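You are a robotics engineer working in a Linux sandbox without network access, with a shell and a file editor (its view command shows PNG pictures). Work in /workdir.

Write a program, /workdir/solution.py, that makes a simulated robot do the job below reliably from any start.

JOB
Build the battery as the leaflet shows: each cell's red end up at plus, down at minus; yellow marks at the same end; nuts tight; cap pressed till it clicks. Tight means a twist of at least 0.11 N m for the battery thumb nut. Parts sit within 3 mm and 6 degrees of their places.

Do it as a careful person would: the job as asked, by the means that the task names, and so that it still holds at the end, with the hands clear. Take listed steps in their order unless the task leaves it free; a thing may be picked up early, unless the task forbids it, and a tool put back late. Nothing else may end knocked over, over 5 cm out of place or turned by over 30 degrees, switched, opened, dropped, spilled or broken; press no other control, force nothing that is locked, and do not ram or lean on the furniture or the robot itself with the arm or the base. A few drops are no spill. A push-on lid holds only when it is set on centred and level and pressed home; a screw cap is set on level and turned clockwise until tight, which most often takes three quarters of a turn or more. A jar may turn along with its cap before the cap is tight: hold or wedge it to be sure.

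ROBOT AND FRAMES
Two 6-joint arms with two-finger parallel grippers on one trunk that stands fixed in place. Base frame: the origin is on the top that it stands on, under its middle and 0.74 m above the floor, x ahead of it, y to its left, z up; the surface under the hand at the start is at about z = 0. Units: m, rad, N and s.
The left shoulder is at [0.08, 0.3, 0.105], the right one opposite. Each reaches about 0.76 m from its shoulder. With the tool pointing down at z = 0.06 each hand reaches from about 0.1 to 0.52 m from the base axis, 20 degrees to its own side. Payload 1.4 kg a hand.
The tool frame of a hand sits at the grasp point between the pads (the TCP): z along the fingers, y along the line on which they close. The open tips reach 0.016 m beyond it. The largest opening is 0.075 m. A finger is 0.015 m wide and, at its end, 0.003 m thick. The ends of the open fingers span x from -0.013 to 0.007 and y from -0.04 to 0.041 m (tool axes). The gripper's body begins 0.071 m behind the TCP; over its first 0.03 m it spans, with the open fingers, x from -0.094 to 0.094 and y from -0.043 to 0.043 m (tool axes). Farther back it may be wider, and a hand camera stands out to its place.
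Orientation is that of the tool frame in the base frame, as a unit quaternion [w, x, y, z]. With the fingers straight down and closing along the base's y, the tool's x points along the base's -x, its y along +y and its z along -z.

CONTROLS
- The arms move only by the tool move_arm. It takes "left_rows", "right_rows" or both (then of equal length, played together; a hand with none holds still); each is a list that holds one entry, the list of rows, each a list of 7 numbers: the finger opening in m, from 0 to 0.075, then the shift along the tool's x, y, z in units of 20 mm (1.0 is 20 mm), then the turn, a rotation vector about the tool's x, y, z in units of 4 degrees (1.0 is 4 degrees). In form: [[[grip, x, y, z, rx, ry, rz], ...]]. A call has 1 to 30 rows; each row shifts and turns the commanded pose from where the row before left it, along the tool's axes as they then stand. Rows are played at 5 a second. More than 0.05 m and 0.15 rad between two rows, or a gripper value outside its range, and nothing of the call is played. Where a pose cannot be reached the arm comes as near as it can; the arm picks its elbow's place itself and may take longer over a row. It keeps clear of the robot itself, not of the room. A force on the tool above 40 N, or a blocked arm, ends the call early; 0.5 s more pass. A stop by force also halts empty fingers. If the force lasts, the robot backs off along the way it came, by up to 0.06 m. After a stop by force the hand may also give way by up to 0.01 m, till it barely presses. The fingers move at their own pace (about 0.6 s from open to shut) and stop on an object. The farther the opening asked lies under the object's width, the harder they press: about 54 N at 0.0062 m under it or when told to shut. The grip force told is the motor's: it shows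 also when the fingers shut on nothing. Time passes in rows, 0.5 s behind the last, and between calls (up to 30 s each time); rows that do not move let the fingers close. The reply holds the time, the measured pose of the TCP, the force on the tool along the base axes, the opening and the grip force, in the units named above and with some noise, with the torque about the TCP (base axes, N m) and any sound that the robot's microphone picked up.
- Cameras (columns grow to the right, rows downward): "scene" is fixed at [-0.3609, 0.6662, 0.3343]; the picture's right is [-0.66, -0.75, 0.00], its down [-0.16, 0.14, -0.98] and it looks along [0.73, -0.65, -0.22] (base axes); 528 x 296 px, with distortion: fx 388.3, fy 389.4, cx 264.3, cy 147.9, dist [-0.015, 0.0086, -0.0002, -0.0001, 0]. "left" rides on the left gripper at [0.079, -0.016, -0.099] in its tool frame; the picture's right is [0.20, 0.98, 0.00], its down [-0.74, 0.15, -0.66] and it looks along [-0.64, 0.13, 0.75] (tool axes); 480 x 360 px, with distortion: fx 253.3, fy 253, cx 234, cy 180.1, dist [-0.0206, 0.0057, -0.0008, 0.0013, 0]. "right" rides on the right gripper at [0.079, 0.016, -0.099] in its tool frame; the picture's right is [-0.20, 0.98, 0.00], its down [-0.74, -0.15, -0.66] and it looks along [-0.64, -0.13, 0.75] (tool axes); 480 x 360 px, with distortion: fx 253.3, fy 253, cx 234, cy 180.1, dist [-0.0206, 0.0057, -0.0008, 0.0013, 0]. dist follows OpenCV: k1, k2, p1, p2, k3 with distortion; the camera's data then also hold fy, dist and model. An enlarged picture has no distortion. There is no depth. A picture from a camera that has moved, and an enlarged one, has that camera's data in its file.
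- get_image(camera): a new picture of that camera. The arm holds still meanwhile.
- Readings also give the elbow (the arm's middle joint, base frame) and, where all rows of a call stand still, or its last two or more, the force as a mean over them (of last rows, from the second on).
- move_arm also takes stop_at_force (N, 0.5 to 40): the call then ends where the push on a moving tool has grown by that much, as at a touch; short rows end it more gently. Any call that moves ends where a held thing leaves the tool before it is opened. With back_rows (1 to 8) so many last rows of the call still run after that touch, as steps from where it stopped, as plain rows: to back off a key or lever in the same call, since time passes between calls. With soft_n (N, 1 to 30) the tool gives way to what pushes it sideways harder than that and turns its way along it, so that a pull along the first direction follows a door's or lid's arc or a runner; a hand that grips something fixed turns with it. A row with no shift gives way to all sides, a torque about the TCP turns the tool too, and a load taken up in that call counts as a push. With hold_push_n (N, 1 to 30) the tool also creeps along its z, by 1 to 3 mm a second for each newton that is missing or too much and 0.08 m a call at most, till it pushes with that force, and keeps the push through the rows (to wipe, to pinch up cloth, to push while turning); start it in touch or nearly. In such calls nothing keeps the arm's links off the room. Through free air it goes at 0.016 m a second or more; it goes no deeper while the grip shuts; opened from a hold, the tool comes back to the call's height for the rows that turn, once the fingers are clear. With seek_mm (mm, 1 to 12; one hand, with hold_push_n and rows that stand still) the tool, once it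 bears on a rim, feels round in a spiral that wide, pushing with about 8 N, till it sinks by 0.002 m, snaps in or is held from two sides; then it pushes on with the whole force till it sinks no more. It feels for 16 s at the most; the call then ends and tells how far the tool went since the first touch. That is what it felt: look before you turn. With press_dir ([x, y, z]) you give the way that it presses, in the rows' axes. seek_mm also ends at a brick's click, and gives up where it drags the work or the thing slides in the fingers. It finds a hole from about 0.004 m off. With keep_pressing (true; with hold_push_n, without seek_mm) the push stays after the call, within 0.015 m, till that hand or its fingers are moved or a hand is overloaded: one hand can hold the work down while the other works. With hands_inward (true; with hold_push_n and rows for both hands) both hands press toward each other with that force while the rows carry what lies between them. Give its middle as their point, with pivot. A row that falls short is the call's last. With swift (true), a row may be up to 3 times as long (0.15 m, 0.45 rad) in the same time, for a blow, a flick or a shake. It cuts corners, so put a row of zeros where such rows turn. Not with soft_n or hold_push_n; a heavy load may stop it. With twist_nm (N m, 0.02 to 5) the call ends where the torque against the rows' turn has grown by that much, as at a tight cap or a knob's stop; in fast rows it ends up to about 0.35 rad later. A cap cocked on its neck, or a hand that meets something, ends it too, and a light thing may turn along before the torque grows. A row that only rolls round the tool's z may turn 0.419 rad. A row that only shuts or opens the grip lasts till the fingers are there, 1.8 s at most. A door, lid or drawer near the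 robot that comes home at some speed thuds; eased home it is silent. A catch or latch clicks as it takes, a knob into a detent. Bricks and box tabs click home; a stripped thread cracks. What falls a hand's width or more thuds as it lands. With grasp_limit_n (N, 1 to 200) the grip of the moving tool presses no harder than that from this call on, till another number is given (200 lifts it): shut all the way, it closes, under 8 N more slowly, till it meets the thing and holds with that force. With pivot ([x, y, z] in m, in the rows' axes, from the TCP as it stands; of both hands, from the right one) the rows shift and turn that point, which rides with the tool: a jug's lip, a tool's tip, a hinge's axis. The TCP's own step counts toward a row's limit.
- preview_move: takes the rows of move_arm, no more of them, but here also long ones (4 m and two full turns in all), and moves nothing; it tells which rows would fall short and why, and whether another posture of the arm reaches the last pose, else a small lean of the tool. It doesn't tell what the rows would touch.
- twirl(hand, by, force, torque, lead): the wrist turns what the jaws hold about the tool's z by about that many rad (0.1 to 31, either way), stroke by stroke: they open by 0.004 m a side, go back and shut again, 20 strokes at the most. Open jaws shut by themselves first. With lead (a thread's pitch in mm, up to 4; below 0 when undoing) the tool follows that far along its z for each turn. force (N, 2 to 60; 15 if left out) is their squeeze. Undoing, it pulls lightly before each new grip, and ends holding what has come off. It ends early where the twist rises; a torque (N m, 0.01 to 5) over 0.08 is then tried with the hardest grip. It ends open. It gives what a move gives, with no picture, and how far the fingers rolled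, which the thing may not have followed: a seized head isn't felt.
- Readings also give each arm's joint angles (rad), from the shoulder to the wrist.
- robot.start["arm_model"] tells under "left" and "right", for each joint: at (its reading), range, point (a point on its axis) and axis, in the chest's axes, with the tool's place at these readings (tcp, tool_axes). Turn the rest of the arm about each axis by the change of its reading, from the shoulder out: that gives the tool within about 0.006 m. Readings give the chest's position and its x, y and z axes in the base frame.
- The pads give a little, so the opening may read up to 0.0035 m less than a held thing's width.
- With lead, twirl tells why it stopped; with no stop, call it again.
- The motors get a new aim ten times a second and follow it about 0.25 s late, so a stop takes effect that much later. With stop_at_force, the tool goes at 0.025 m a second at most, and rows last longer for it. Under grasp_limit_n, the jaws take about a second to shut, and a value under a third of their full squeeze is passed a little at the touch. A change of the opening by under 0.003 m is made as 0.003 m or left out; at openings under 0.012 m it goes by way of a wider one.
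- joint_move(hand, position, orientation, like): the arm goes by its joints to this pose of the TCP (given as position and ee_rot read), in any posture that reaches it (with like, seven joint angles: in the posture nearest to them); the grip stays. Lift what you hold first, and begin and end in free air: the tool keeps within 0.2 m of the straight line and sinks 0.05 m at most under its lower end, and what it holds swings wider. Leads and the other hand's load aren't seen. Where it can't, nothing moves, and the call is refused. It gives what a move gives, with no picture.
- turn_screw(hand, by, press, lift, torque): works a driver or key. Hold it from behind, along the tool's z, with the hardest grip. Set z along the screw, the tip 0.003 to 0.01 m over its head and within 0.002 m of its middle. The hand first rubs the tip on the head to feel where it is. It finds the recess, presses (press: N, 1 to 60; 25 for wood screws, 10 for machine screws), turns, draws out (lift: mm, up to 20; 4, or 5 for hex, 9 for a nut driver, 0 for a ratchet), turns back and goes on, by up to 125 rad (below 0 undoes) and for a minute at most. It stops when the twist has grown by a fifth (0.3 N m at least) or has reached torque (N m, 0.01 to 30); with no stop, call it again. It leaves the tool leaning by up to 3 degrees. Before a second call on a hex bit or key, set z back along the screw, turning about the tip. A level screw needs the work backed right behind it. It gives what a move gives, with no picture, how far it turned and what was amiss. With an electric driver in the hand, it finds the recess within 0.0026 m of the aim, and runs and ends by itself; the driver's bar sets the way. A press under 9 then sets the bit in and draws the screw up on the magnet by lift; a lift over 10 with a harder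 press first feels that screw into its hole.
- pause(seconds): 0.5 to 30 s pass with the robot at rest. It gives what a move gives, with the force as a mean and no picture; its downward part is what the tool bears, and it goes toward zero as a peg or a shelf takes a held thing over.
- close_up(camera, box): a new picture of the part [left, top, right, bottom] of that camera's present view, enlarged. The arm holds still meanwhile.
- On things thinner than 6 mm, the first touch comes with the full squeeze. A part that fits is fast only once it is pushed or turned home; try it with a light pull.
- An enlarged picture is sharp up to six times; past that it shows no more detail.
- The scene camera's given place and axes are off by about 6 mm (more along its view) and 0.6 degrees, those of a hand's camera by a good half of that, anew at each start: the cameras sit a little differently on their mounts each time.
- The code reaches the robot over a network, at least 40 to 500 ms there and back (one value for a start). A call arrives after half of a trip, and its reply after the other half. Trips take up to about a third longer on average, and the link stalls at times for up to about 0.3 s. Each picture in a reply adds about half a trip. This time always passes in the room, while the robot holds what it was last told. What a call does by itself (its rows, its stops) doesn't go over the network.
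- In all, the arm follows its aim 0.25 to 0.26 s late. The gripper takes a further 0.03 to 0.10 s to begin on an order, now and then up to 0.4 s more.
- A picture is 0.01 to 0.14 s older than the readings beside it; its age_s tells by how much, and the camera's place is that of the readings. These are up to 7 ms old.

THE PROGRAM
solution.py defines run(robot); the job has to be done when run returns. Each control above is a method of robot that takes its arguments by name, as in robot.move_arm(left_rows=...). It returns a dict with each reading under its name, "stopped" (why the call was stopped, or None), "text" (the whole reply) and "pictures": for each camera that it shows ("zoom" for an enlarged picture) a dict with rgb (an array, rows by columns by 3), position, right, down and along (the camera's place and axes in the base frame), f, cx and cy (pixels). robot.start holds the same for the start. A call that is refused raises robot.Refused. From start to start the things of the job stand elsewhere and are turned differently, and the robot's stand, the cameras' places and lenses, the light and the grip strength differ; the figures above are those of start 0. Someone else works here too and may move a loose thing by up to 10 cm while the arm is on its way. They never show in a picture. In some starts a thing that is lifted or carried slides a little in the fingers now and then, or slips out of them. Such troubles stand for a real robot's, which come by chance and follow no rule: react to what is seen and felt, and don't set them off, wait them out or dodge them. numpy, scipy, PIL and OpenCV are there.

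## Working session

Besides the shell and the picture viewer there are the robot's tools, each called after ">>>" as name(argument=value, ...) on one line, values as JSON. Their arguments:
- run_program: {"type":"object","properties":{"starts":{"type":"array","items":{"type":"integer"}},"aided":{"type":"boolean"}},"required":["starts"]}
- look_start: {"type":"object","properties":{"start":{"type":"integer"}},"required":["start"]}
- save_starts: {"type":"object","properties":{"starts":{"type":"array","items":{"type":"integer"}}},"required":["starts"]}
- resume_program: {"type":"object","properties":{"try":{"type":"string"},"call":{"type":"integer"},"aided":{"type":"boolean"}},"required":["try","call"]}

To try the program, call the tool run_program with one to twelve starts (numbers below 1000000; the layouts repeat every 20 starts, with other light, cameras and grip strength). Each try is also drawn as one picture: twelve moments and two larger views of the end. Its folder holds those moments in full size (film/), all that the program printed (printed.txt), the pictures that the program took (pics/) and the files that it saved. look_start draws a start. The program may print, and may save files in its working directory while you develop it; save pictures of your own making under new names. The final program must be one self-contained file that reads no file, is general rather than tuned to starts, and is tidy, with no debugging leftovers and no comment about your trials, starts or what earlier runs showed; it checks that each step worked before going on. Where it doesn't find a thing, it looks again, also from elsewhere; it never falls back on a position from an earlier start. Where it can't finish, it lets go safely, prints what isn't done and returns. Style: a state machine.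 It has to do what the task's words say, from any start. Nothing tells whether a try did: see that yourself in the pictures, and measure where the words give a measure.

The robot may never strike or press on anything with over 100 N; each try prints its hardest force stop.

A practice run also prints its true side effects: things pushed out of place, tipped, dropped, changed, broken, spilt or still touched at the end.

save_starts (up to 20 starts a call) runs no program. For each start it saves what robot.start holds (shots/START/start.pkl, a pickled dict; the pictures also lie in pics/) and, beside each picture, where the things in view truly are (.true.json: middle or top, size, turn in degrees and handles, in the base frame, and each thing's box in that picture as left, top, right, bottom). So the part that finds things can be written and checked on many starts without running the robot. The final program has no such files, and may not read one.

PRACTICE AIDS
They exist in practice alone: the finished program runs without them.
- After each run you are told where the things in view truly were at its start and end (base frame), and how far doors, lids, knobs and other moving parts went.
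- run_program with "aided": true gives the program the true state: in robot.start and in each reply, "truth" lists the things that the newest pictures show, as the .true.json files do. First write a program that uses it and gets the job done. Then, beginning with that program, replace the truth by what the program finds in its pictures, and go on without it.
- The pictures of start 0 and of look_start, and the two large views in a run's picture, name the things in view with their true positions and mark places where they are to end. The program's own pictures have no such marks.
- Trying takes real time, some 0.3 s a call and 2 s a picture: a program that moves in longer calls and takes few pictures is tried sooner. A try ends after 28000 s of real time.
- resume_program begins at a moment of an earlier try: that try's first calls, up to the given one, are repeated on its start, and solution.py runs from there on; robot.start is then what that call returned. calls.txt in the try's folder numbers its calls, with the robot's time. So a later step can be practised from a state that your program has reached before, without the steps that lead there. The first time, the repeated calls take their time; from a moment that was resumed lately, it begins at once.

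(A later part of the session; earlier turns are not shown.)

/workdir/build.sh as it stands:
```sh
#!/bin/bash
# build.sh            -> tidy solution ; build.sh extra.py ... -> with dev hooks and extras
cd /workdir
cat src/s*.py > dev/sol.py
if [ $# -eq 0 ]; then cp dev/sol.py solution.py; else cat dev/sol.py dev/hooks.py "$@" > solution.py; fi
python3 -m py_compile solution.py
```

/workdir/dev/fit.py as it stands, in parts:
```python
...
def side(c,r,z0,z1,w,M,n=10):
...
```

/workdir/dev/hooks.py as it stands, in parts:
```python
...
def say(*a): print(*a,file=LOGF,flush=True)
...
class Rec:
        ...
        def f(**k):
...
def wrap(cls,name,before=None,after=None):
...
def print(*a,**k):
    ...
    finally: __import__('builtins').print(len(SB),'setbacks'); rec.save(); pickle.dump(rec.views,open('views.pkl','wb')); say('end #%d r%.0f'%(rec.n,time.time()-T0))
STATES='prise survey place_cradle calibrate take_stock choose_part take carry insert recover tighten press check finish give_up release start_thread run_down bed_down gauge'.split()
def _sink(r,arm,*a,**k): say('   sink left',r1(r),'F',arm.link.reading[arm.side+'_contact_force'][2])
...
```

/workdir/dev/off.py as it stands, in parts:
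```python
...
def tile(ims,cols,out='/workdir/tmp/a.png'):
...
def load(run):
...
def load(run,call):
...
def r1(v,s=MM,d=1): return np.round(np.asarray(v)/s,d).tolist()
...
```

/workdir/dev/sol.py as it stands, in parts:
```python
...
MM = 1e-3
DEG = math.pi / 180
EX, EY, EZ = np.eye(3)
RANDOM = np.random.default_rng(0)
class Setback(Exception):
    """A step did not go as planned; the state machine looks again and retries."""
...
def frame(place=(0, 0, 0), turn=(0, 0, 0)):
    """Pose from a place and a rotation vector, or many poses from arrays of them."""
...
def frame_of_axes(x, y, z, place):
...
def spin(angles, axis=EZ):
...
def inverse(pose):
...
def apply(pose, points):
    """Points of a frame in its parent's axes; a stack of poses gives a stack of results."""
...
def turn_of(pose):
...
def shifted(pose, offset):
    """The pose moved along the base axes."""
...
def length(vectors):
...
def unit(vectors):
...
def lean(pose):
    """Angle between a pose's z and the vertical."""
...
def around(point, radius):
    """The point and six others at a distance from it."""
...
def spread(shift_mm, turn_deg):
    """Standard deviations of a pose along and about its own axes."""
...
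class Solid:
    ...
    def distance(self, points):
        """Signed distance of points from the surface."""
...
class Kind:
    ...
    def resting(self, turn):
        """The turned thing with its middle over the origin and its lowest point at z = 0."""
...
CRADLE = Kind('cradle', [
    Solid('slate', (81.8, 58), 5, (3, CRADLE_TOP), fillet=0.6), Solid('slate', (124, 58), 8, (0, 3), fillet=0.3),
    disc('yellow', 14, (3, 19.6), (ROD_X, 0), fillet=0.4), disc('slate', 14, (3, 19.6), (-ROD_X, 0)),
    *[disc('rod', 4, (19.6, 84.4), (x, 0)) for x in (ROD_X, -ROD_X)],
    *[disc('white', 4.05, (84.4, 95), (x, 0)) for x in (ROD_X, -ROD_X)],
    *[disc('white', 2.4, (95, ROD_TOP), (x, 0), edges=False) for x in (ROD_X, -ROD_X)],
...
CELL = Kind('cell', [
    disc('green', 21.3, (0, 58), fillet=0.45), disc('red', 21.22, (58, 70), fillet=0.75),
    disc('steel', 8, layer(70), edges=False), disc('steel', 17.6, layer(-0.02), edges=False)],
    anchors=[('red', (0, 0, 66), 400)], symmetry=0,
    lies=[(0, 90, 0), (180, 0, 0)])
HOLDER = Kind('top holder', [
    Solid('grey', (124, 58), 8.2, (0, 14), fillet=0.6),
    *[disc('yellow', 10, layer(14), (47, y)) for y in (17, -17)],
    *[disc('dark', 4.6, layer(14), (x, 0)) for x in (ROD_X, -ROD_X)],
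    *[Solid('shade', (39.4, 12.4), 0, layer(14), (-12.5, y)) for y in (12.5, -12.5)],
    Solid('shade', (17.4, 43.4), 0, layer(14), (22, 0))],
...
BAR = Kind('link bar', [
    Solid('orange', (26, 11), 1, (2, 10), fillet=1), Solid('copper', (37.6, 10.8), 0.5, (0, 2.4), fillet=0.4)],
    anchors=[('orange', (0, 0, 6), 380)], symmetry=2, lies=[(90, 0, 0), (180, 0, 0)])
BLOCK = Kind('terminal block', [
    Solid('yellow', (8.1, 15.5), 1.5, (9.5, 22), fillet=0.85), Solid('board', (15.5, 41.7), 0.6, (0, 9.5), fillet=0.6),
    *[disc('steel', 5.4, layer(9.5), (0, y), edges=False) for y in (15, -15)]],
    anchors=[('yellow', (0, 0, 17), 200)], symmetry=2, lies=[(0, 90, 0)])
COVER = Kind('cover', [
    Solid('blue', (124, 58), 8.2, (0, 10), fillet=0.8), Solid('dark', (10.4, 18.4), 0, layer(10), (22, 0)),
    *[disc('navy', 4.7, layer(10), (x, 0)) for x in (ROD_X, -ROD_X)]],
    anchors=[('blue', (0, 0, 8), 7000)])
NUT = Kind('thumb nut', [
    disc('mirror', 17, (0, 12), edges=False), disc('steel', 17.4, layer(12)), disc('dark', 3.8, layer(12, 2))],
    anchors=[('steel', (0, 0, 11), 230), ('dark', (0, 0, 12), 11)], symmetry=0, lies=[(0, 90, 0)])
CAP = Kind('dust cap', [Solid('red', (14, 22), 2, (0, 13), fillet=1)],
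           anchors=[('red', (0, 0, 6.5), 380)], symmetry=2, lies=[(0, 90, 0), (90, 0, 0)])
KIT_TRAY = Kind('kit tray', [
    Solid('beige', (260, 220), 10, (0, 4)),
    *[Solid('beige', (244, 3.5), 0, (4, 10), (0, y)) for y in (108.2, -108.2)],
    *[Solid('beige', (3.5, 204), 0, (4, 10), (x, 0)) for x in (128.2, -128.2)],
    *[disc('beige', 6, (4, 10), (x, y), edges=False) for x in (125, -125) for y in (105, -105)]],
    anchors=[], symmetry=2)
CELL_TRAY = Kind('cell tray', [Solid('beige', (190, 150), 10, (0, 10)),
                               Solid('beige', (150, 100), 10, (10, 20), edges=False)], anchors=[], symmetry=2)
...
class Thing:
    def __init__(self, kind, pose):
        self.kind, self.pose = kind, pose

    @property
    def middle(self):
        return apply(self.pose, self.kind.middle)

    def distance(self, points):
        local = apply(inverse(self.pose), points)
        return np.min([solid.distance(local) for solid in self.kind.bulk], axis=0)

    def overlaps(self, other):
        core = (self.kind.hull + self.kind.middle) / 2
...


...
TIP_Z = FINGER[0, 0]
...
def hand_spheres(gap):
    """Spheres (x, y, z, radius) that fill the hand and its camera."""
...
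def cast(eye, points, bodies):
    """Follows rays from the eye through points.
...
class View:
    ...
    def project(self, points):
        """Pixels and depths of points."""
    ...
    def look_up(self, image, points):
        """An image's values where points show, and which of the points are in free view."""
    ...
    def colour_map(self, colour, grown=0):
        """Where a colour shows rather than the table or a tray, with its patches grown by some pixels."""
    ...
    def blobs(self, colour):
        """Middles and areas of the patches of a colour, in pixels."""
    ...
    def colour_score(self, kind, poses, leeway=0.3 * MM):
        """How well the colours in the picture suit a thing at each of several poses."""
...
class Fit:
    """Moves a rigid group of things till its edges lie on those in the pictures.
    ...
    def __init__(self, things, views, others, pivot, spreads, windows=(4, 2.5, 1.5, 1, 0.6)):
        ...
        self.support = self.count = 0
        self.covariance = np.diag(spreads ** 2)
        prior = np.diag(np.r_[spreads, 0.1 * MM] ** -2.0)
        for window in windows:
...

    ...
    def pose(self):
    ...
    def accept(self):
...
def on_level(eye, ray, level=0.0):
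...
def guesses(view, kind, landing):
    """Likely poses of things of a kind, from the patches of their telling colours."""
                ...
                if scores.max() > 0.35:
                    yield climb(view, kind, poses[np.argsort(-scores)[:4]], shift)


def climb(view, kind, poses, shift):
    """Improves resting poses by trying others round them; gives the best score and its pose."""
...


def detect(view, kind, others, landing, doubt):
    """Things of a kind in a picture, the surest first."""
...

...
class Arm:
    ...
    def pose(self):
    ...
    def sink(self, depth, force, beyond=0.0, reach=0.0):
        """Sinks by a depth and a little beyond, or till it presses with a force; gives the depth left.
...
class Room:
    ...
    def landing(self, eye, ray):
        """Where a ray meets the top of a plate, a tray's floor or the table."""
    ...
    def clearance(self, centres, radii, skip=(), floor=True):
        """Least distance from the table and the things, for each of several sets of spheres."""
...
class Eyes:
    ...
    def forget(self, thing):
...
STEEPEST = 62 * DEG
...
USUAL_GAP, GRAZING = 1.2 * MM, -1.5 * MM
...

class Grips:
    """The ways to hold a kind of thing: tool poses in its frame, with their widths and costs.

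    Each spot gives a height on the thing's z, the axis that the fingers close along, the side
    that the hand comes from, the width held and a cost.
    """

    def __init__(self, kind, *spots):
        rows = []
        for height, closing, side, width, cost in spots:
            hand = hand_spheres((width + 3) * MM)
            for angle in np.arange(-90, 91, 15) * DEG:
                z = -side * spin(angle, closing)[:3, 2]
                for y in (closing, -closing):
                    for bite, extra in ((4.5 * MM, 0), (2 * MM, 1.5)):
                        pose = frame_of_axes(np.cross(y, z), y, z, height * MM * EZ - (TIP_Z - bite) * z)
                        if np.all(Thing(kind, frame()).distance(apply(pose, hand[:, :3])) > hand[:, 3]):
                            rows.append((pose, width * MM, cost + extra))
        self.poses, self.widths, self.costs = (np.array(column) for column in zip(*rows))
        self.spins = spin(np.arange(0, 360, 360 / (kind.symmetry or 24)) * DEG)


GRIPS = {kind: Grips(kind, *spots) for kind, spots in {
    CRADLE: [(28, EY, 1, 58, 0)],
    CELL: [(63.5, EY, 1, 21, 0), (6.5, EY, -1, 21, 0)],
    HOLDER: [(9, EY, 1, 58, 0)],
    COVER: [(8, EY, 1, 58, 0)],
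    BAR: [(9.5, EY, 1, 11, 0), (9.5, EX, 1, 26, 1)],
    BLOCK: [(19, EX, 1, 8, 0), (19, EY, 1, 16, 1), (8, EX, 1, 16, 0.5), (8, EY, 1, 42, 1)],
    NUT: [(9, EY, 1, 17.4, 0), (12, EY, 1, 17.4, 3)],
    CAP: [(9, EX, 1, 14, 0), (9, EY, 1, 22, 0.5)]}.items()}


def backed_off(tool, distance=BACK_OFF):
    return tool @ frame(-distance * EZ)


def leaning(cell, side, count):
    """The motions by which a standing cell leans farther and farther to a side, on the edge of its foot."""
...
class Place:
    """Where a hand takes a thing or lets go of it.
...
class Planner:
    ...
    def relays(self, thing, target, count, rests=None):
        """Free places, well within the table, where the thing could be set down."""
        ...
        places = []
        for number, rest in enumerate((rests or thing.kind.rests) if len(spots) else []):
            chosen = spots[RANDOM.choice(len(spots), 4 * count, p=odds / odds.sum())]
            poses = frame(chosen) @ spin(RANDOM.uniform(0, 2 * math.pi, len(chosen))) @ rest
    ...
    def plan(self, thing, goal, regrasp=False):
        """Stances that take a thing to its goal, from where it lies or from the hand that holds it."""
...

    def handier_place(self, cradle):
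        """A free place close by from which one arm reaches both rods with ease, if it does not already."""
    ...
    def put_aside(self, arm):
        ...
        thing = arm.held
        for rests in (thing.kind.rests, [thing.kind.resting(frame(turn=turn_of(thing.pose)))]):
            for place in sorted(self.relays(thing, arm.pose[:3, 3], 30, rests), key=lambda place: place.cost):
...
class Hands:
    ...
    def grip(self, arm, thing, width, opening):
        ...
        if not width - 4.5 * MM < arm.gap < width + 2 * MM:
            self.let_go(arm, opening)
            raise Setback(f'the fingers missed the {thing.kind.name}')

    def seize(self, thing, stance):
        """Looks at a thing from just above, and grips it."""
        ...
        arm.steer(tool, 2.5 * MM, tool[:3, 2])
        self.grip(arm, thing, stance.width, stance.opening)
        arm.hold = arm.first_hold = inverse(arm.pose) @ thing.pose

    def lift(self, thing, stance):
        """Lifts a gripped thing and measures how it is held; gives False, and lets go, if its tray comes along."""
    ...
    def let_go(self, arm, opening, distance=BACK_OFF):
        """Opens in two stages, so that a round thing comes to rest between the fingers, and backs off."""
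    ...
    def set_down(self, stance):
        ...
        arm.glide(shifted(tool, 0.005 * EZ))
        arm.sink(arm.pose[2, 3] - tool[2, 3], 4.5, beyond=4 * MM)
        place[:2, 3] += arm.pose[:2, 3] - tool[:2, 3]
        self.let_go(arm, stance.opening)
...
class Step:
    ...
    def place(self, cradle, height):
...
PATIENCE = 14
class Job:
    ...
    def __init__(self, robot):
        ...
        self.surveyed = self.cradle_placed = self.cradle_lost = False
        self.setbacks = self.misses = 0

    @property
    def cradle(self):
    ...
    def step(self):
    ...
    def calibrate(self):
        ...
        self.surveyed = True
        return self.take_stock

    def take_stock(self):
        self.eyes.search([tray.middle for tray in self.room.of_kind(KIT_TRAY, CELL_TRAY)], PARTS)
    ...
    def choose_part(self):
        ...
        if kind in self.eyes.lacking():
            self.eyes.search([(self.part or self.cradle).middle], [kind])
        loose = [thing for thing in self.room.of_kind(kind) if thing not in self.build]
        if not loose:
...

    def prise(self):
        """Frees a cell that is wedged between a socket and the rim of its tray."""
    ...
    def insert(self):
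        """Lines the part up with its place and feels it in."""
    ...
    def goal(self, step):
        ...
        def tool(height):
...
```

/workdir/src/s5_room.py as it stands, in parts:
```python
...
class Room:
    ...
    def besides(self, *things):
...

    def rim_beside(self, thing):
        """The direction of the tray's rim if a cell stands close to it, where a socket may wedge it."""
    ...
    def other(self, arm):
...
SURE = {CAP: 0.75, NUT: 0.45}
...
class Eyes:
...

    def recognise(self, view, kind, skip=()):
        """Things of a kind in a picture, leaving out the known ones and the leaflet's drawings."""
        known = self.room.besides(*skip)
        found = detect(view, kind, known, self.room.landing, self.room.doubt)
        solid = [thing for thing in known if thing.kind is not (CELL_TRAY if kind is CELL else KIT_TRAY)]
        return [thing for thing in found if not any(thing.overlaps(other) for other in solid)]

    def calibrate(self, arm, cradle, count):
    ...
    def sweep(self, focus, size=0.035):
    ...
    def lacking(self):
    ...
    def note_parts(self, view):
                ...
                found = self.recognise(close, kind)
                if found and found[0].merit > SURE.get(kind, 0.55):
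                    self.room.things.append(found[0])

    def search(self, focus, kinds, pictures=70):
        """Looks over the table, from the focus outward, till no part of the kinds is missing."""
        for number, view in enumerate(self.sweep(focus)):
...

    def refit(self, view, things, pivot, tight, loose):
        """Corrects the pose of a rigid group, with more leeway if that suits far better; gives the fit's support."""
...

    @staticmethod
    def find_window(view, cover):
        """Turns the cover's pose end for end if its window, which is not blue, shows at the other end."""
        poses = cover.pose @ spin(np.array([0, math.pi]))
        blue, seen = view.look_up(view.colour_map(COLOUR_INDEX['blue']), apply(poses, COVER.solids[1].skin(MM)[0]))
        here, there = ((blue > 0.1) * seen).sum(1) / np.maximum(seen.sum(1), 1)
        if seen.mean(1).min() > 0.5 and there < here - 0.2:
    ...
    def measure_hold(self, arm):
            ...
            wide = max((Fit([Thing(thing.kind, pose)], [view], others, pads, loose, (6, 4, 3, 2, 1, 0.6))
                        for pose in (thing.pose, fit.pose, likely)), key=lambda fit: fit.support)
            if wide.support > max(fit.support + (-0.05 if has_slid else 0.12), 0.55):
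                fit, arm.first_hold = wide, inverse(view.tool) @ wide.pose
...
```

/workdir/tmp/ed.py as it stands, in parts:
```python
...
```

```bash
cd /workdir; ./build.sh /dev/null; cat > tmp/f2.py <<'E'
import sys; sys.path.insert(0,'/workdir/dev')
from off import *
for call in (688,721,1101,1420):
    job=load('063_start134',call); t=job.part
    print(call,t.kind.name,r1(t.middle),np.round(t.pose[:3,:3],2).tolist(),t.merit)
    P=job.planner; f=P.rate; log=[]
    def rate(arm,thing,place,tools,width,least):
        r=f(arm,thing,place,tools,width,least); log.append((arm.side,np.round(place.pose[:3,3]/MM).tolist(),round(width/MM),len(tools),round(r[0],1))); return r
    P.rate=rate
    t0=time.time()
    try: w=P.plan(t,job.goal(job.step)); print(" ".join('%s%.0f(%.0f,%.0f)'%(x.arm.side[0],180-lean(x.tool)/DEG,*x.place.pose[:2,3]*100) for x in w))
    except Setback: print('NONE',len(log),time.time()-t0); print([l for l in log if l[1][:2]==np.round(t.pose[:2,3]/MM).tolist()][:12])
g=GRIPS[BAR]
for p,w,c in zip(g.poses,g.widths,g.costs): print(r1(p[:3,3]),np.round(p[:3,2],2).tolist(),np.round(p[:3,1]).tolist(),r1(w),c) if w>.02 else 0
E
python3 tmp/f2.py; python3 tmp/pv.py 063_start134 1100 1263 1419
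```

```text
688 link bar [143.7, -349.1, 6.0] [[-0.68, -0.73, 0.0], [-0.73, 0.68, 0.0], [-0.0, -0.0, -1.0]] 0.7458688718107849
NONE 0 1.1935763359069824
[]
721 link bar [168.8, -373.9, 6.7] [[0.7, 0.71, -0.0], [0.71, -0.7, 0.0], [0.0, -0.0, -1.0]] 0.5890909090909091
NONE 0 1.2411062717437744
[]
1101 link bar [195.3, -424.8, 5.4] [[-0.55, -0.01, 0.84], [0.84, 0.01, 0.55], [-0.01, 1.0, 0.0]] 0.8314486745573912
NONE 5208 59.71824812889099
[('right', [191.0, -428.0, 5.0], 26, 1, inf), ('right', [191.0, -428.0, 5.0], 26, 1, inf), ('right', [191.0, -428.0, 5.0], 26, 1, inf), ('right', [191.0, -428.0, 5.0], 26, 1, inf), ('right', [191.0, -428.0, 5.0], 26, 1, inf), ('right', [191.0, -428.0, 5.0], 26, 1, inf), ('right', [191.0, -428.0, 5.0], 26, 1, inf), ('right', [191.0, -428.0, 5.0], 26, 1, inf), ('right', [191.0, -428.0, 5.0], 26, 1, inf), ('right', [191.0, -428.0, 5.0], 26, 1, inf), ('right', [191.0, -428.0, 5.0], 26, 1, inf), ('right', [191.0, -428.0, 5.0], 26, 1, inf)]
1420 link bar [196.1, -415.1, 6.3] [[-0.54, -0.0, 0.84], [0.84, 0.01, 0.54], [-0.01, 1.0, -0.0]] 0.8595138052965287
NONE 5185 56.54699635505676
[('right', [192.0, -418.0, 6.0], 26, 1, inf), ('right', [192.0, -418.0, 6.0], 26, 1, inf), ('right', [192.0, -418.0, 6.0], 26, 1, inf), ('right', [192.0, -418.0, 6.0], 26, 1, inf), ('right', [192.0, -418.0, 6.0], 26, 1, inf), ('right', [192.0, -418.0, 6.0], 26, 1, inf), ('right', [192.0, -418.0, 6.0], 26, 1, inf), ('right', [192.0, -418.0, 6.0], 26, 1, inf), ('right', [192.0, -418.0, 6.0], 26, 1, inf), ('right', [192.0, -418.0, 6.0], 26, 1, inf), ('right', [192.0, -418.0, 6.0], 26, 1, np.float64(1.6)), ('right', [192.0, -418.0, 6.0], 26, 1, np.float64(1.6))]
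[0.0, 11.5, 9.5] [0.0, -1.0, -0.0] [1.0, 0.0, 0.0] 26.0 1.0
[0.0, 14.0, 9.5] [0.0, -1.0, -0.0] [1.0, 0.0, 0.0] 26.0 2.5
[0.0, 13.5, 13.1] [0.0, -0.97, -0.26] [1.0, 0.0, 0.0] 26.0 2.5
[0.0, 12.1, 16.5] [-0.0, -0.87, -0.5] [1.0, 0.0, -0.0] 26.0 2.5
[0.0, 12.1, 16.5] [0.0, -0.87, -0.5] [-1.0, 0.0, -0.0] 26.0 2.5
[0.0, 9.9, 19.4] [-0.0, -0.71, -0.71] [1.0, 0.0, 0.0] 26.0 2.5
[0.0, 9.9, 19.4] [0.0, -0.71, -0.71] [-1.0, 0.0, 0.0] 26.0 2.5
[0.0, 5.7, 19.5] [-0.0, -0.5, -0.87] [1.0, 0.0, -0.0] 26.0 1.0
[0.0, 7.0, 21.6] [-0.0, -0.5, -0.87] [1.0, 0.0, -0.0] 26.0 2.5
[0.0, 5.7, 19.5] [-0.0, -0.5, -0.87] [-1.0, 0.0, 0.0] 26.0 1.0
[0.0, 7.0, 21.6] [-0.0, -0.5, -0.87] [-1.0, 0.0, 0.0] 26.0 2.5
[0.0, 3.0, 20.6] [-0.0, -0.26, -0.97] [1.0, 0.0, -0.0] 26.0 1.0
[0.0, 3.6, 23.0] [-0.0, -0.26, -0.97] [1.0, 0.0, -0.0] 26.0 2.5
[0.0, 3.0, 20.6] [0.0, -0.26, -0.97] [-1.0, 0.0, -0.0] 26.0 1.0
[0.0, 3.6, 23.0] [0.0, -0.26, -0.97] [-1.0, 0.0, -0.0] 26.0 2.5
[0.0, 0.0, 21.0] [0.0, 0.0, -1.0] [1.0, 0.0, 0.0] 26.0 1.0
[0.0, 0.0, 23.5] [0.0, 0.0, -1.0] [1.0, 0.0, 0.0] 26.0 2.5
[0.0, 0.0, 21.0] [0.0, 0.0, -1.0] [-1.0, 0.0, 0.0] 26.0 1.0
[0.0, 0.0, 23.5] [0.0, 0.0, -1.0] [-1.0, 0.0, 0.0] 26.0 2.5
[0.0, -3.0, 20.6] [-0.0, 0.26, -0.97] [1.0, -0.0, -0.0] 26.0 1.0
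[0.0, -3.6, 23.0] [-0.0, 0.26, -0.97] [1.0, -0.0, -0.0] 26.0 2.5
[0.0, -3.0, 20.6] [-0.0, 0.26, -0.97] [-1.0, 0.0, 0.0] 26.0 1.0
[0.0, -3.6, 23.0] [-0.0, 0.26, -0.97] [-1.0, 0.0, 0.0] 26.0 2.5
[0.0, -5.7, 19.5] [-0.0, 0.5, -0.87] [1.0, -0.0, -0.0] 26.0 1.0
[0.0, -7.0, 21.6] [-0.0, 0.5, -0.87] [1.0, -0.0, -0.0] 26.0 2.5
[0.0, -5.7, 19.5] [0.0, 0.5, -0.87] [-1.0, 0.0, -0.0] 26.0 1.0
[0.0, -7.0, 21.6] [0.0, 0.5, -0.87] [-1.0, 0.0, -0.0] 26.0 2.5
[0.0, -9.9, 19.4] [-0.0, 0.71, -0.71] [1.0, 0.0, 0.0] 26.0 2.5
[0.0, -9.9, 19.4] [-0.0, 0.71, -0.71] [-1.0, 0.0, -0.0] 26.0 2.5
[0.0, -12.1, 16.5] [-0.0, 0.87, -0.5] [1.0, 0.0, -0.0] 26.0 2.5
[0.0, -12.1, 16.5] [-0.0, 0.87, -0.5] [-1.0, 0.0, 0.0] 26.0 2.5
[0.0, -13.5, 13.1] [-0.0, 0.97, -0.26] [-1.0, -0.0, 0.0] 26.0 2.5
[0.0, -11.5, 9.5] [0.0, 1.0, -0.0] [-1.0, 0.0, 0.0] 26.0 1.0
[0.0, -14.0, 9.5] [0.0, 1.0, -0.0] [-1.0, 0.0, 0.0] 26.0 2.5
```

```bash
cd /workdir; for r in runs/04[6-9]* runs/062* runs/063*; do [ -f $r/dev.txt ] && echo "${r:5} slid:$(grep -c ' slid' $r/dev.txt) $(grep -h '!! Setback\|thud' $r/dev.txt | sed 's/.*Setback: //; s/.*thud.*/THUD/; s/ is no longer where it was./ gone/; s/^the //' | uniq -c | sed 's/^ *//' | tr '\n' ';' | cut -c1-230)"; done; grep -h ' slid' runs/04[6-9]*/dev.txt runs/06[0-3]*/dev.txt | cut -c1-90
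```

```text
046_start1 slid:0 5 no way was found to bring the cell to its place.;
046_start16 slid:0 3 no way was found to bring the cell to its place.;1 left arm was kept from its goal.;1 there is no free way for the right arm.;1 left arm was kept from its goal.;2 there is no free way for the left arm.;5 left arm was kept from i
046_start6 slid:0 2 no way was found to bring the cell to its place.;1 right arm was kept from its goal.;5 no way was found to bring the cell to its place.;
047_start1 slid:0 
047_start10 slid:0 2 left arm was kept from its goal.;1 THUD;1 left arm was stopped in row 5 (left hand): the held thing left the tool; the commanded pose is now the measured one.;1 top holder has slipped out of the fingers.;1 left arm cannot reach 
047_start16 slid:2 1 no way was found to bring the thumb nut to its place.;
048_start22 slid:0 1 THUD;1 left arm was stopped in row 20 (left hand): the held thing left the tool; the commanded pose is now the measured one.;1 cell has slipped out of the fingers.;3 link bar 1 did not go in.;
048_start23 slid:2 5 no way was found to bring the dust cap to its place.;
048_start24 slid:0 2 right arm was kept from its goal.;1 dust cap did not go in.;
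048_start27 slid:3 1 cell 3 did not go in.;2 left arm was kept from its goal.;1 link bar 2 did not go in.;3 fingers missed the thumb nut.;
048_start28 slid:2 1 left arm cannot reach far enough.;1 cradle gone;5 cradle was not found again.;
048_start65 slid:0 1 thumb nut lies otherwise than was thought.;
049_start28 slid:0 
062_start100 slid:0 1 thumb nut gone;1 no way was found to bring the dust cap to its place.;
062_start103 slid:1 5 cover did not go in.;
062_start106 slid:0 1 cover gone;
062_start109 slid:0 1 cell gone;
062_start111 slid:0 
062_start112 slid:0 1 no way was found to bring the link bar to its place.;
062_start113 slid:0 
062_start114 slid:0 
062_start115 slid:0 
062_start117 slid:0 
062_start118 slid:0 5 left camera has seen too little of the cradle.;
062_start119 slid:0 
063_start123 slid:0 1 link bar gone;2 no way was found to bring the link bar to its place.;1 no link bar was found.;2 no way was found to bring the link bar to its place.;1 no link bar was found.;2 no way was found to bring the link bar to its place.
063_start133 slid:1 1 cell gone;1 no way was found to bring the thumb nut to its place.;
063_start134 slid:1 1 there is no free way for the left arm.;1 link bar gone;1 no way was found to bring the link bar to its place.;1 fingers missed the link bar.;2 link bar gone;1 no way was found to bring the link bar to its place.;2 no link bar wa
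063_start135 slid:2 1 left arm was kept from its goal.;1 top holder gone;1 link bar 2 does not sit in its place.;5 fingers missed the link bar.;
063_start137 slid:2 1 cell gone;1 there is no free way for the right arm.;5 no cell was found.;
063_start138 slid:4 1 cell lies otherwise than was thought.;1 right arm was stopped in row 5 (right hand): the held thing left the tool; the commanded pose is now the measured one.;1 cell has slipped out of the fingers.;1 thumb nut gone;
063_start139 slid:0 1 left arm was stopped in row 22 (left hand): the held thing left the tool; the commanded pose is now the measured one.;1 cell has slipped out of the fingers.;2 cell gone;
   #636 hold bar 0.94 n34 [-4.1, -1.7, 2.6] [-1.9, -7.7, 0.3] slid
   #659 hold bar 0.97 n35 [-2.9, -1.4, 5.3] [-1.8, -6.2, 0.7] slid
   #524 hold holder 0.95 n391 [-1.2, 0.3, -1.9] [-0.2, -0.4, -0.0] slid
   #1616 hold cap 0.78 n37 [3.0, -0.2, -3.9] [-5.4, 0.3, 10.2] slid
   #579 hold holder 0.92 n391 [-0.6, -0.4, 4.3] [-0.2, -1.4, -0.1] slid
   #651 hold bar 0.97 n33 [-2.3, -3.1, 3.0] [0.4, -4.0, -0.1] slid
   #1945 hold cap 1.00 n22 [-2.3, 2.4, 0.4] [-1.5, -6.2, 1.2] slid
   #271 hold cell 0.95 n43 [-0.3, 0.2, 2.0] [-0.6, 10.0, -0.4] slid
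   #295 hold cell 1.00 n66 [-0.3, -0.4, 5.3] [-0.7, -0.7, 1.3] slid
   #630 hold bar 1.00 n37 [2.5, -0.3, 2.8] [0.1, 1.1, -0.1] slid
   #708 hold bar 0.84 n37 [-1.0, -1.0, 1.9] [-0.2, 2.7, 1.9] slid
   #278 hold cell 0.96 n45 [0.2, 0.9, 0.3] [-1.2, 5.5, -1.0] slid
   #173 hold cell 0.98 n42 [-1.8, 1.5, 2.2] [-1.9, 3.7, -1.6] slid
   #270 hold cell 0.93 n40 [-2.2, 1.1, 3.0] [-1.4, 4.6, -1.2] slid
   #253 hold cell 0.88 n40 [-1.3, 0.6, 2.5] [-0.4, 5.9, -0.3] slid
   #281 hold cell 0.90 n89 [1.8, 1.5, -4.4] [5.6, 1.9, 3.3] slid
   #205 hold cell 0.90 n51 [-3.0, 0.5, 4.2] [1.4, 0.3, 1.1] slid
   #265 hold cell 0.98 n125 [2.6, -1.4, 0.0] [-0.0, 0.3, 0.1] slid
   #656 hold bar 0.97 n35 [1.1, 0.2, 1.4] [0.6, -8.0, -0.5] slid
   #1050 hold nut 1.00 n42 [-0.1, -0.6, 3.8] [0.3, 0.6, -0.1] slid
```

```bash
cd /workdir; cp -r src tmp/src_063; python3 - <<'E'
import sys; sys.path.insert(0,'tmp')
from ed import *
cut('s6','class Grips:','def backed_off','''class Grips:
    """The ways to hold a kind of thing: tool poses in its frame, with their widths and costs.

    Each spot gives a point on the thing, the axis that the fingers close along, the side that the
    hand comes from, the width held and a cost.  Holds across an edge serve to right a fallen thing.
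    """

    def __init__(self, kind, *spots):
        rows = []
        for point, closing, side, width, cost in spots:
            hand = hand_spheres((width + 3) * MM) + (0, 0, 0.8 * MM, 0)
            span = 15 if side[:2].any() else 90
            for angle in np.arange(-span, span + 1, 15) * DEG:
                z = -spin(angle, closing)[:3, :3] @ unit(side)
                for y in (closing, -closing):
                    for bite, extra in ((4.5 * MM, 0), (2 * MM, 1.5))[:1 if side[:2].any() else 2]:
                        pose = frame_of_axes(np.cross(y, z), y, z, np.array(point) * MM - (TIP_Z - bite) * z)
                        if np.all(Thing(kind, frame()).distance(apply(pose, hand[:, :3])) > hand[:, 3]):
                            rows.append((pose, width * MM, cost + extra))
        self.poses, self.widths, self.costs = (np.array(column) for column in zip(*rows))
        self.spins = spin(np.arange(0, 360, 360 / (kind.symmetry or 24)) * DEG)


GRIPS = {kind: Grips(kind, *spots) for kind, spots in {
    CRADLE: [(28 * EZ, EY, EZ, 58, 0)],
    CELL: [(63.5 * EZ, EY, EZ, 21, 0), (6.5 * EZ, EY, -EZ, 21, 0)],
    HOLDER: [(9 * EZ, EY, EZ, 58, 0)],
    COVER: [(8 * EZ, EY, EZ, 58, 0)],
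    BAR: [(9.5 * EZ, EY, EZ, 11, 0), (9.5 * EZ, EX, EZ, 26, 1),
          ((0, 5.3, 10.7), EX, EY + EZ, 26, 3), ((0, 5.3, -0.7), EX, EY - EZ, 38, 3)],
    BLOCK: [(19 * EZ, EX, EZ, 8, 0), (19 * EZ, EY, EZ, 16, 1), (8 * EZ, EX, EZ, 16, 0.5), (8 * EZ, EY, EZ, 42, 1),
            ((5.5, 0, 11), EY, EX + EZ, 42, 3)],
    NUT: [(9 * EZ, EY, EZ, 17.4, 0), (12 * EZ, EY, EZ, 17.4, 3)],
    CAP: [(9 * EZ, EX, EZ, 14, 0), (9 * EZ, EY, EZ, 22, 0.5),
          ((4.5, 0, 11.5), EY, EX + EZ, 22, 3), ((0, 7, 11.5), EX, EY + EZ, 14, 3)]}.items()}


''')
E
./build.sh /dev/null; cat > tmp/f3.py <<'E'
import sys; sys.path.insert(0,'/workdir/dev')
from off import *
for k,g in GRIPS.items(): print(k.name,len(g.poses))
g=GRIPS[BAR]
print([(round(math.degrees(math.atan2(-p[1,2],-p[2,2]))),c) for p,w,c in zip(g.poses,g.widths,g.costs) if w>.02 and p[0,1]>0])
job=load('063_start134',1420); t=job.part; job.room.things.append(t) if t not in job.room.things else 0
P=job.planner; rng=np.random.default_rng(int(sys.argv[1]) if len(sys.argv)>1 else 0)
build=list(job.build)
for kind,n in ((BAR,9),(BLOCK,10),(NUT,12),(CAP,14)):
    job.build=list(build); job.room.things=[x for x in job.room.things if x.kind in (KIT_TRAY,CELL_TRAY)]+job.build
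    while len(job.build)<n: s=job.step; job.build.append(Thing(s.kind,s.place(job.cradle,s.seat))); job.room.things.append(job.build[-1])
    for r,rest in enumerate(kind.rests[1:]):
        for rep in range(3):
            while 1:
                t=Thing(kind,frame((rng.uniform(.12,.42),rng.uniform(-.45,.5),0))@spin(rng.uniform(0,6.3))@rest)
                t.pose=shifted(t.pose,job.room.landing(t.middle,-EZ)[2]*EZ)
                if job.room.clearance(apply(t.pose,kind.hull)[None]+1e-3*EZ,0.,floor=False)[0]>0 and min(length(t.middle-a.foot) for a in job.arms)>.13: break
            job.room.things.append(t); P.recent=[]; t0=time.time()
            try: w=P.plan(t,job.goal(job.step)); s=" ".join('%s%.0f/%.0f(%.0f,%.0f)'%(x.arm.side[0],180-lean(x.tool)/DEG,x.width/MM,*x.place.pose[:2,3]*100) for x in w)
            except Setback: s='NONE'
            job.room.things.remove(t)
            print(kind.name,r+1,r1(t.middle,d=0),s,round(time.time()-t0),flush=True)
E
timeout 560 python3 tmp/f3.py
```

```text
cradle 30
cell 104
top holder 52
cover 52
link bar 89
terminal block 192
thumb nut 104
dust cap 116
[(90, np.float64(1.0)), (90, np.float64(2.5)), (60, np.float64(2.5)), (45, np.float64(2.5)), (30, np.float64(2.5)), (15, np.float64(1.0)), (15, np.float64(2.5)), (0, np.float64(1.0)), (0, np.float64(2.5)), (-15, np.float64(1.0)), (-15, np.float64(2.5)), (-30, np.float64(2.5)), (-45, np.float64(2.5)), (60, np.float64(3.0)), (45, np.float64(3.0)), (30, np.float64(3.0)), (150, np.float64(3.0)), (135, np.float64(3.0)), (120, np.float64(3.0))]
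link bar 1 [311.0, -194.0, 10.0] NONE 56
link bar 1 [401.0, 325.0, 5.0] NONE 59
link bar 1 [377.0, -418.0, 6.0] NONE 57
link bar 2 [157.0, 187.0, 5.0] NONE 4
link bar 2 [305.0, -86.0, 9.0] NONE 49
link bar 2 [414.0, 201.0, 5.0] NONE 59
terminal block 1 [327.0, -81.0, 12.0] NONE 69
terminal block 1 [336.0, 49.0, 8.0] NONE 70
terminal block 1 [227.0, 93.0, 89.0] l60/16(23,8) l30/16(32,4) l0/8(32,4) l1/8(22,12) 34
thumb nut 1 [298.0, -129.0, 12.0] NONE 97
```

```bash
cd /workdir; cat > tmp/f4.py <<'E'
import sys; sys.path.insert(0,'/workdir/dev')
from off import *
def low(kind,rest,pose,w):
    hs=hand_spheres(w+7*MM); slack=0.03*np.maximum(length(hs[:,:3]-TIP_Z*EZ)-.02,0); best=(-99,0)
    for s in spin(np.arange(0,360,360/(kind.symmetry or 24))*DEG):
        T=rest@s@pose
        if abs(T[2,1])<.1 and -T[2,2]>math.cos(STEEPEST): best=max(best,(round(float((apply(T,hs[:,:3])[:,2]-hs[:,3]-slack).min()/MM),1),round(180-lean(T)/DEG)))
    return best
if __name__=='__main__':
  for kind in (BAR,BLOCK,NUT,CAP):
    g=GRIPS[kind]
    for a in range(len(kind.rests)):
        for b in range(a):
            R=[(low(kind,kind.rests[a],p,w),low(kind,kind.rests[b],p,w),round(w/MM),float(c)) for p,w,c in zip(g.poses,g.widths,g.costs)]
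            R=sorted([r for r in R if min(r[0][0],r[1][0])>-3],key=lambda r:-min(r[0][0],r[1][0]))
            print(kind.name,a,b,R[:6])
E
python3 tmp/f4.py
```

```text
link bar 1 0 []
link bar 2 0 []
link bar 2 1 []
terminal block 1 0 []
thumb nut 1 0 []
dust cap 1 0 []
dust cap 2 0 []
dust cap 2 1 []
```

```bash
cd /workdir; python3 - <<'E'
import sys; sys.path.insert(0,'tmp')
from ed import *
# vision
sub('s3',"""                    yield climb(view, kind, poses[np.argsort(-scores)[:4]], shift)
""","""                    yield climb([view], kind, poses[np.argsort(-scores)[:4]], np.array([shift, shift, 0, 0, 0, 5 * DEG]))
""")
cut('s3','def climb(','def detect(','''def tumbled(views, kind, spot, others):
    """Likely poses of a thing near a spot that may be turned in any way, from the colours in several pictures."""
    colour, anchor, _ = kind.anchors[0]
    points = spot + RANDOM.uniform(-1, 1, (20000, 3)) * (kind.radius + 0.01)
    points = points[(points[:, 2] > 0) & np.all([other.distance(points) > 2 * MM for other in others], axis=0)]
    shown = sum(np.multiply(*view.look_up(view.colour_map(colour), points)) ** 0.3 for view in views)
    places = np.tile(points[np.argsort(-shown)[:100]], (20, 1))
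    poses = frame(places, Rotation.random(len(places), RANDOM).as_rotvec()) @ frame(-anchor)
    scores = sum(view.colour_score(kind, poses, 2 * MM) for view in views)
    return [climb(views, kind, poses[[k]], spread(3, 10), 5) for k in np.argsort(-scores)[:6]]


def climb(views, kind, poses, spreads, rounds=3):
    """Improves poses by trying others round them; gives the best score and its pose."""
    for number, scale in enumerate(np.geomspace(1, 0.3, rounds)):
        steps = np.random.default_rng(number).normal(size=(40, 6)) * (np.arange(40) > 0)[:, None] * spreads * scale
        pivots = frame(apply(poses, kind.middle))[:, None]
        poses = (pivots @ frame(steps[:, :3], steps[:, 3:]) @ inverse(pivots) @ poses[:, None]).reshape(-1, 4, 4)
        scores = np.mean([view.colour_score(kind, poses, scale ** 2 * 1.5 * MM) for view in views], axis=0)
        poses = poses[np.argsort(-scores)[:2]]
    return scores.max(), poses[0]


def fit_freely(views, thing, others):
    """Fits a thing to pictures from several sides, with no regard to what it rests on; gives the merit."""
    Fit([thing], views, others, frame(thing.middle), spread(6, 12), (6, 4, 3, 2, 1.5, 1)).accept()
    merits = []
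    for view in views:
        fit = Fit([thing], [view], others, frame(thing.middle), spread(1, 1), (1.5, 1, 0.6))
        merits.append(fit.support * view.colour_score(thing.kind, fit.pose[None])[0])
    return np.mean(merits)


''')
sub('s3',"""                    yield climb([view], kind, poses[np.argsort(-scores)[:4]], np.array([shift, shift, 0, 0, 0, 5 * DEG]))
""","""                    spreads = np.array([shift, shift, 0, 0, 0, 5 * DEG])
                    yield climb([view], kind, poses[np.argsort(-scores)[:4]], spreads)
""")
sub('s3',"""        self.covariance = np.diag(spreads ** 2)
""","""        self.spreads, self.covariance = spreads, np.diag(spreads ** 2)
""")
sub('s3',"""    @property
    def pose(self):
        return self.moved[0].pose
""","""    @property
    def pose(self):
        return self.moved[0].pose

    @property
    def credit(self):
        \"\"\"The support, less something for a step that is far larger than the spreads allow.\"\"\"
        return self.support - 0.02 * np.sum(np.maximum((self.step[:6] / self.spreads) ** 2 - 2, 0))
""")
sub('s2',"""        self.kind, self.pose = kind, pose

    @property
    def middle(self):
        return apply(self.pose, self.kind.middle)
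""","""        self.kind, self.pose = kind, pose
        self.merit, self.doubtful = 0.0, False

    @property
    def middle(self):
        return apply(self.pose, self.kind.middle)

    @property
    def has_fallen(self):
        return self.kind is not CELL and lean(self.pose) > 50 * DEG
""")
# eyes
sub('s5',"""                if found and found[0].merit > SURE.get(kind, 0.55):
                    self.room.things.append(found[0])
""","""                if found and found[0].merit > SURE.get(kind, 0.55):
                    thing = found[0]
                    thing.doubtful = lean(thing.pose) > 0.5 or any(thing.overlaps(other) for other in self.mirages)
                    self.room.things.append(thing)
""")
cut('s5','    def search(self, focus, kinds','    def refit(self','''    def unexplained(self, view, kind):
        """Places where a kind's telling colour shows although nothing that is known has it there."""
        colour, _, area = kind.anchors[0]
        known = self.room.besides()
        for middle, pixels in view.blobs(colour):
            ray = view.ray(middle)
            if ray[2] < -0.25:
                floor = on_level(view.eye, ray)
                share = cast(view.eye, floor[None], [(thing.pose, thing.kind.bulk) for thing in known])[0][0]
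                spot = view.eye + min(share, 1) * (floor - view.eye)
                gaps = [solid.distance(apply(inverse(thing.pose), spot)) for thing in known
                        for solid in thing.kind.solids if solid.colour == colour or thing in self.room.screens]
                if min(gaps) > 5 * MM and 0.15 < pixels * (view.project(spot)[1] / view.focal) ** 2 / area < 3.5:
                    yield spot

    def examine(self, kind, spot, skip=()):
        """The thing near a spot, be it upright, leaning or fallen over, as looks from several sides show it."""
        others, views = self.room.besides(*skip), []
        for _ in range(3):
            view = self.look(around(spot, kind.radius), skip, near=0.24, avoid=[view.eye for view in views],
                             wider=1.5 * kind.radius + 0.01)
            views += [view] if view else []
        if len(views) < 2:
            return None
        likely = [guess for view in views for guess in guesses(view, kind, self.room.landing)]
        things = [Thing(kind, pose) for score, pose in likely + tumbled(views, kind, spot, others) if score > 0.5]
        things = [thing for thing in things if length(thing.middle - spot) < kind.radius + 0.02]
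        for thing in things:
            thing.merit = fit_freely(views, thing, others)
        things = [thing for thing in things if thing.merit > 0.45 and self.room.has_space_for(thing, others)]
        return max(things, key=lambda thing: thing.merit + 0.05 * (lean(thing.pose) < 0.2), default=None)

    def search(self, focus, kinds, pictures=70, examinations=0):
        """Looks over the table, from the focus outward, till no part of the kinds is missing."""
        examined = []
        for number, view in enumerate(self.sweep(focus)):
            self.note_parts(view)
            for kind in kinds if examinations else ():
                for spot in self.unexplained(view, kind):
                    is_new = all(length(spot - other) > 0.025 for other in examined)
                    if is_new and len(examined) < examinations and kind in self.lacking():
                        examined.append(spot)
                        self.room.things += filter(None, [self.examine(kind, spot)])
            if number == pictures or not set(kinds) & set(self.lacking()):
                return

''')
sub('s5',"""        solid = [thing for thing in known if thing.kind is not (CELL_TRAY if kind is CELL else KIT_TRAY)]
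        return [thing for thing in found if not any(thing.overlaps(other) for other in solid)]
""","""        return [thing for thing in found if self.room.has_space_for(thing, known)]
""")
sub('s5',"""    def recognise(self, view, kind, skip=()):""","""    def recognise(self, view, kind):""")
sub('s5',"""        known = self.room.besides(*skip)
        found = detect""","""        known = self.room.besides()
        found = detect""")
sub('s5',"""    def rim_beside(self, thing):""","""    @staticmethod
    def has_space_for(thing, others):
        own_tray = CELL_TRAY if thing.kind is CELL else KIT_TRAY
        return not any(thing.overlaps(other) for other in others if other.kind is not own_tray)

    def rim_beside(self, thing):""")
sub('s5',"""                        for pose in (thing.pose, fit.pose, likely)), key=lambda fit: fit.support)
            if wide.support > max(""","""                        for pose in (thing.pose, fit.pose, likely)), key=lambda fit: fit.credit)
            if wide.credit > max(""")
E
grep -n "recognise" src/*.py; sed -n '/def measure_hold/,/return fit/p' src/s5_room.py
```

```text
src/s5_room.py:306:    def recognise(self, view, kind):
src/s5_room.py:381:            for sighted in self.recognise(view, kind):
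src/s5_room.py:385:                found = self.recognise(close, kind)
    def measure_hold(self, arm):
        """Measures how a thing sits between the fingers: as it was gripped, unless it has plainly slid."""
        thing = arm.held
        view = self.shoot(arm, around(thing.middle, thing.kind.radius + 0.005))
        others, pads = self.room.besides(thing), view.tool @ frame((TIP_Z - 6 * MM) * EZ)
        loose = spread((3, 1.5, 4), (1.5, 12, 1.5))
        thing.pose = view.tool @ arm.first_hold
        fit = Fit([thing], [view], others, pads, spread((0.6, 1.5, 0.45), 0.8), (3, 2, 1.2, 0.8, 0.6))
        has_slid = length(fit.step[[0, 2]]) > 2 * MM
        if has_slid or fit.support < 0.75:
            slides = RANDOM.normal(size=(1500, 2, 3)) * spread((5, 0, 6), (0, 20, 0)).reshape(2, 3)
            poses = pads @ frame(slides[:, 0], slides[:, 1]) @ inverse(pads) @ thing.pose
            likely = poses[view.colour_score(thing.kind, poses, 1 * MM).argmax()]
            wide = max((Fit([Thing(thing.kind, pose)], [view], others, pads, loose, (6, 4, 3, 2, 1, 0.6))
                        for pose in (thing.pose, fit.pose, likely)), key=lambda fit: fit.credit)
            if wide.credit > max(fit.support + (-0.05 if has_slid else 0.12), 0.55):
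                fit, arm.first_hold = wide, inverse(view.tool) @ wide.pose
        if fit.support > 0.3:
            arm.hold = inverse(view.tool) @ fit.pose
        arm.note_reading()
        return fit
```

```bash
cd /workdir; python3 - <<'E'
import sys; sys.path.insert(0,'tmp')
from ed import *
sub('s3',"""        return self.support - 0.02 * np.sum(np.maximum((self.step[:6] / self.spreads) ** 2 - 2, 0))
""","""        return self.support - min(0.02 * np.maximum((self.step[:6] / self.spreads) ** 2 - 2, 0).sum(), 0.3)
""")
sub('s5',"""            if wide.credit > max(fit.support + (-0.05 if has_slid else 0.12), 0.55):""",
"""            if wide.support > 0.55 and wide.credit > fit.support + (-0.05 if has_slid else 0.12):""")
# planner
sub('s6',"""        for number, rest in enumerate((rests or thing.kind.rests) if len(spots) else []):
""","""        rests = rests or thing.kind.rests[:None if thing.kind is CELL else 1]
        for number, rest in enumerate(rests if len(spots) else []):
""")
sub('s6',"""    def handier_place(self, cradle):""","""    def way_to_right(self, thing):
        \"\"\"Stances that turn a fallen part by most of a quarter turn; let go, it drops on to its next face.\"\"\"
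        up = thing.pose[:3, 2]
        axis = unit(np.cross(up, EZ)) if up[2] > -0.7 else thing.pose[:3, 0]
        for least, count in ((USUAL_GAP, 0), (0.3 * MM, 0), (USUAL_GAP, 15), (GRAZING, 0), (GRAZING, 15)):
            between = self.relays(thing, thing.middle, count, [thing.kind.resting(thing.pose)])
            for angle in (75 * DEG, 60 * DEG):
                tipped = thing.kind.resting(spin(angle, axis) @ thing.pose)
                for place in sorted(self.relays(thing, thing.middle, 12, [tipped]), key=lambda place: place.cost)[:8]:
                    way = self.search(thing, [Place(thing.pose), *between, place], None, least=least)
                    if way:
                        return way
        raise Setback(f'no way was found to right the {thing.kind.name}')

    def handier_place(self, cradle):""")
sub('s6',"""        for rests in (thing.kind.rests, [thing.kind.resting(frame(turn=turn_of(thing.pose)))]):""",
"""        for rests in (thing.kind.rests, [thing.kind.resting(thing.pose)]):""")
# hands
sub('s7',"""            self.let_go(arm, opening)
            raise Setback(f'the fingers missed""","""            self.let_go(arm, max(opening, arm.gap + 6 * MM))
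            raise Setback(f'the fingers missed""")
sub('s7',"""        arm.sink(arm.pose[2, 3] - tool[2, 3], 4.5, beyond=4 * MM)
        place[:2""","""        arm.sink(arm.pose[2, 3] - tool[2, 3], 4.5, beyond=10 * MM)
        place[:2""")
sub('s7',"""        self.grip(arm, thing, stance.width, stance.opening)
        arm.hold""","""        thing.doubtful = True
        self.grip(arm, thing, stance.width, stance.opening)
        thing.doubtful = False
        arm.hold""")
# job
sub('s8',"""            self.eyes.search([(self.part or self.cradle).middle], [kind])
""","""            self.eyes.search([(self.part or self.cradle).middle], [kind], examinations=8)
""")
cut('s8',"""        return self.take

    def take(self):""","    def prise(self):",'''        if self.part.doubtful:
            return self.examine
        return self.right if self.part.has_fallen else self.take

    def examine(self):
        """Makes sure how a part lies that is in doubt."""
        found = self.eyes.examine(self.part.kind, self.part.middle, [self.part])
        if not found:
            self.eyes.forget(self.part)
            raise Setback(f'the {self.part.kind.name} is not where it seemed to be')
        self.part.pose, self.part.doubtful = found.pose, False
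        return self.choose_part

    def right(self):
        """Turns a small part that has fallen over by one face towards upright."""
        self.part.doubtful = True
        way = self.planner.way_to_right(self.part)
        self.hands.seize(self.part, way[0])
        self.hands.lift(self.part, way[0])
        self.hands.set_down(way[1])
        self.part.doubtful = True
        self.rightings += 1
        return self.choose_part if self.rightings < PATIENCE else self.give_up

    def take(self):
        try:
            way = self.planner.plan(self.part, self.goal(self.step))
        except Setback:
            self.eyes.forget(self.part)
            raise
        self.hands.seize(self.part, way[0])
        return self.carry if self.hands.lift(self.part, way[0]) else self.prise

''')
sub('s8',"self.setbacks = self.misses = 0\n\n    @property","self.setbacks = self.misses = self.rightings = 0\n\n    @property")
E
sed -i "s/STATES='prise/STATES='examine right prise/" dev/hooks.py
cat >> dev/hooks.py <<'E'
def _desc(t): return t and '%s %.2f at %s lean %.0f'%(t.kind.name,t.merit,r1(t.middle,d=0),lean(t.pose)/DEG)
wrap(Eyes,'examine',after=lambda t,e,k,spot,*a: say('   #%d examined'%REC[0].n,r1(spot,d=0),_desc(t)))
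wrap(Planner,'way_to_right',after=lambda w,p,t: say('   way',t.kind.name,' '.join('%s%.0f/%.0f(%.0f,%.0f)'%(x.arm.side[0],180-lean(x.tool)/DEG,x.width/MM,*x.place.pose[:2,3]*100) for x in w)))
E
./build.sh /dev/null; sed -i 's/w=P.plan(t,job.goal(job.step))/w=P.way_to_right(t)/; /^print(\[(round/d' tmp/f3.py; timeout 560 python3 tmp/f3.py | tail -n +9
```

```text
link bar 1 [311.0, -194.0, 10.0] r30/26(31,-19) r45/26(29,-47) 1
link bar 1 [401.0, 325.0, 5.0] l45/26(40,33) l30/26(22,46) 1
link bar 1 [377.0, -418.0, 6.0] r45/26(38,-42) r30/26(25,-37) 0
link bar 2 [157.0, 187.0, 5.0] NONE 18
link bar 2 [305.0, -86.0, 9.0] r45/38(30,-9) r30/38(24,-0) 0
link bar 2 [414.0, 201.0, 5.0] l30/38(41,20) l30/38(22,46) 1
terminal block 1 [327.0, -81.0, 12.0] l30/16(32,-9) l30/16(27,3) 8
terminal block 1 [336.0, 49.0, 8.0] l0/42(34,4) l0/42(29,-0) l45/42(29,-0) l30/42(23,2) 19
terminal block 1 [227.0, 93.0, 89.0] l45/16(23,8) l30/16(37,36) 2
thumb nut 1 [298.0, -129.0, 12.0] l45/17(30,-13) l30/17(29,2) 2
thumb nut 1 [387.0, -234.0, 8.0] r45/17(39,-23) r33/17(39,-42) 1
thumb nut 1 [359.0, -231.0, 8.0] NONE 30
dust cap 1 [241.0, -261.0, 11.0] r30/22(24,-26) r45/22(42,-35) 1
dust cap 1 [294.0, -166.0, 11.0] r45/22(30,-16) r30/22(22,-38) 1
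dust cap 1 [180.0, 445.0, 7.0] l30/22(18,44) l30/22(28,49) 3
dust cap 2 [152.0, 148.0, 11.0] l30/14(15,15) l45/14(29,44) 1
dust cap 2 [252.0, 457.0, 11.0] l30/14(25,45) l45/14(37,15) 0
dust cap 2 [248.0, 139.0, 103.0] r60/14(25,15) r15/14(13,6) 1
```

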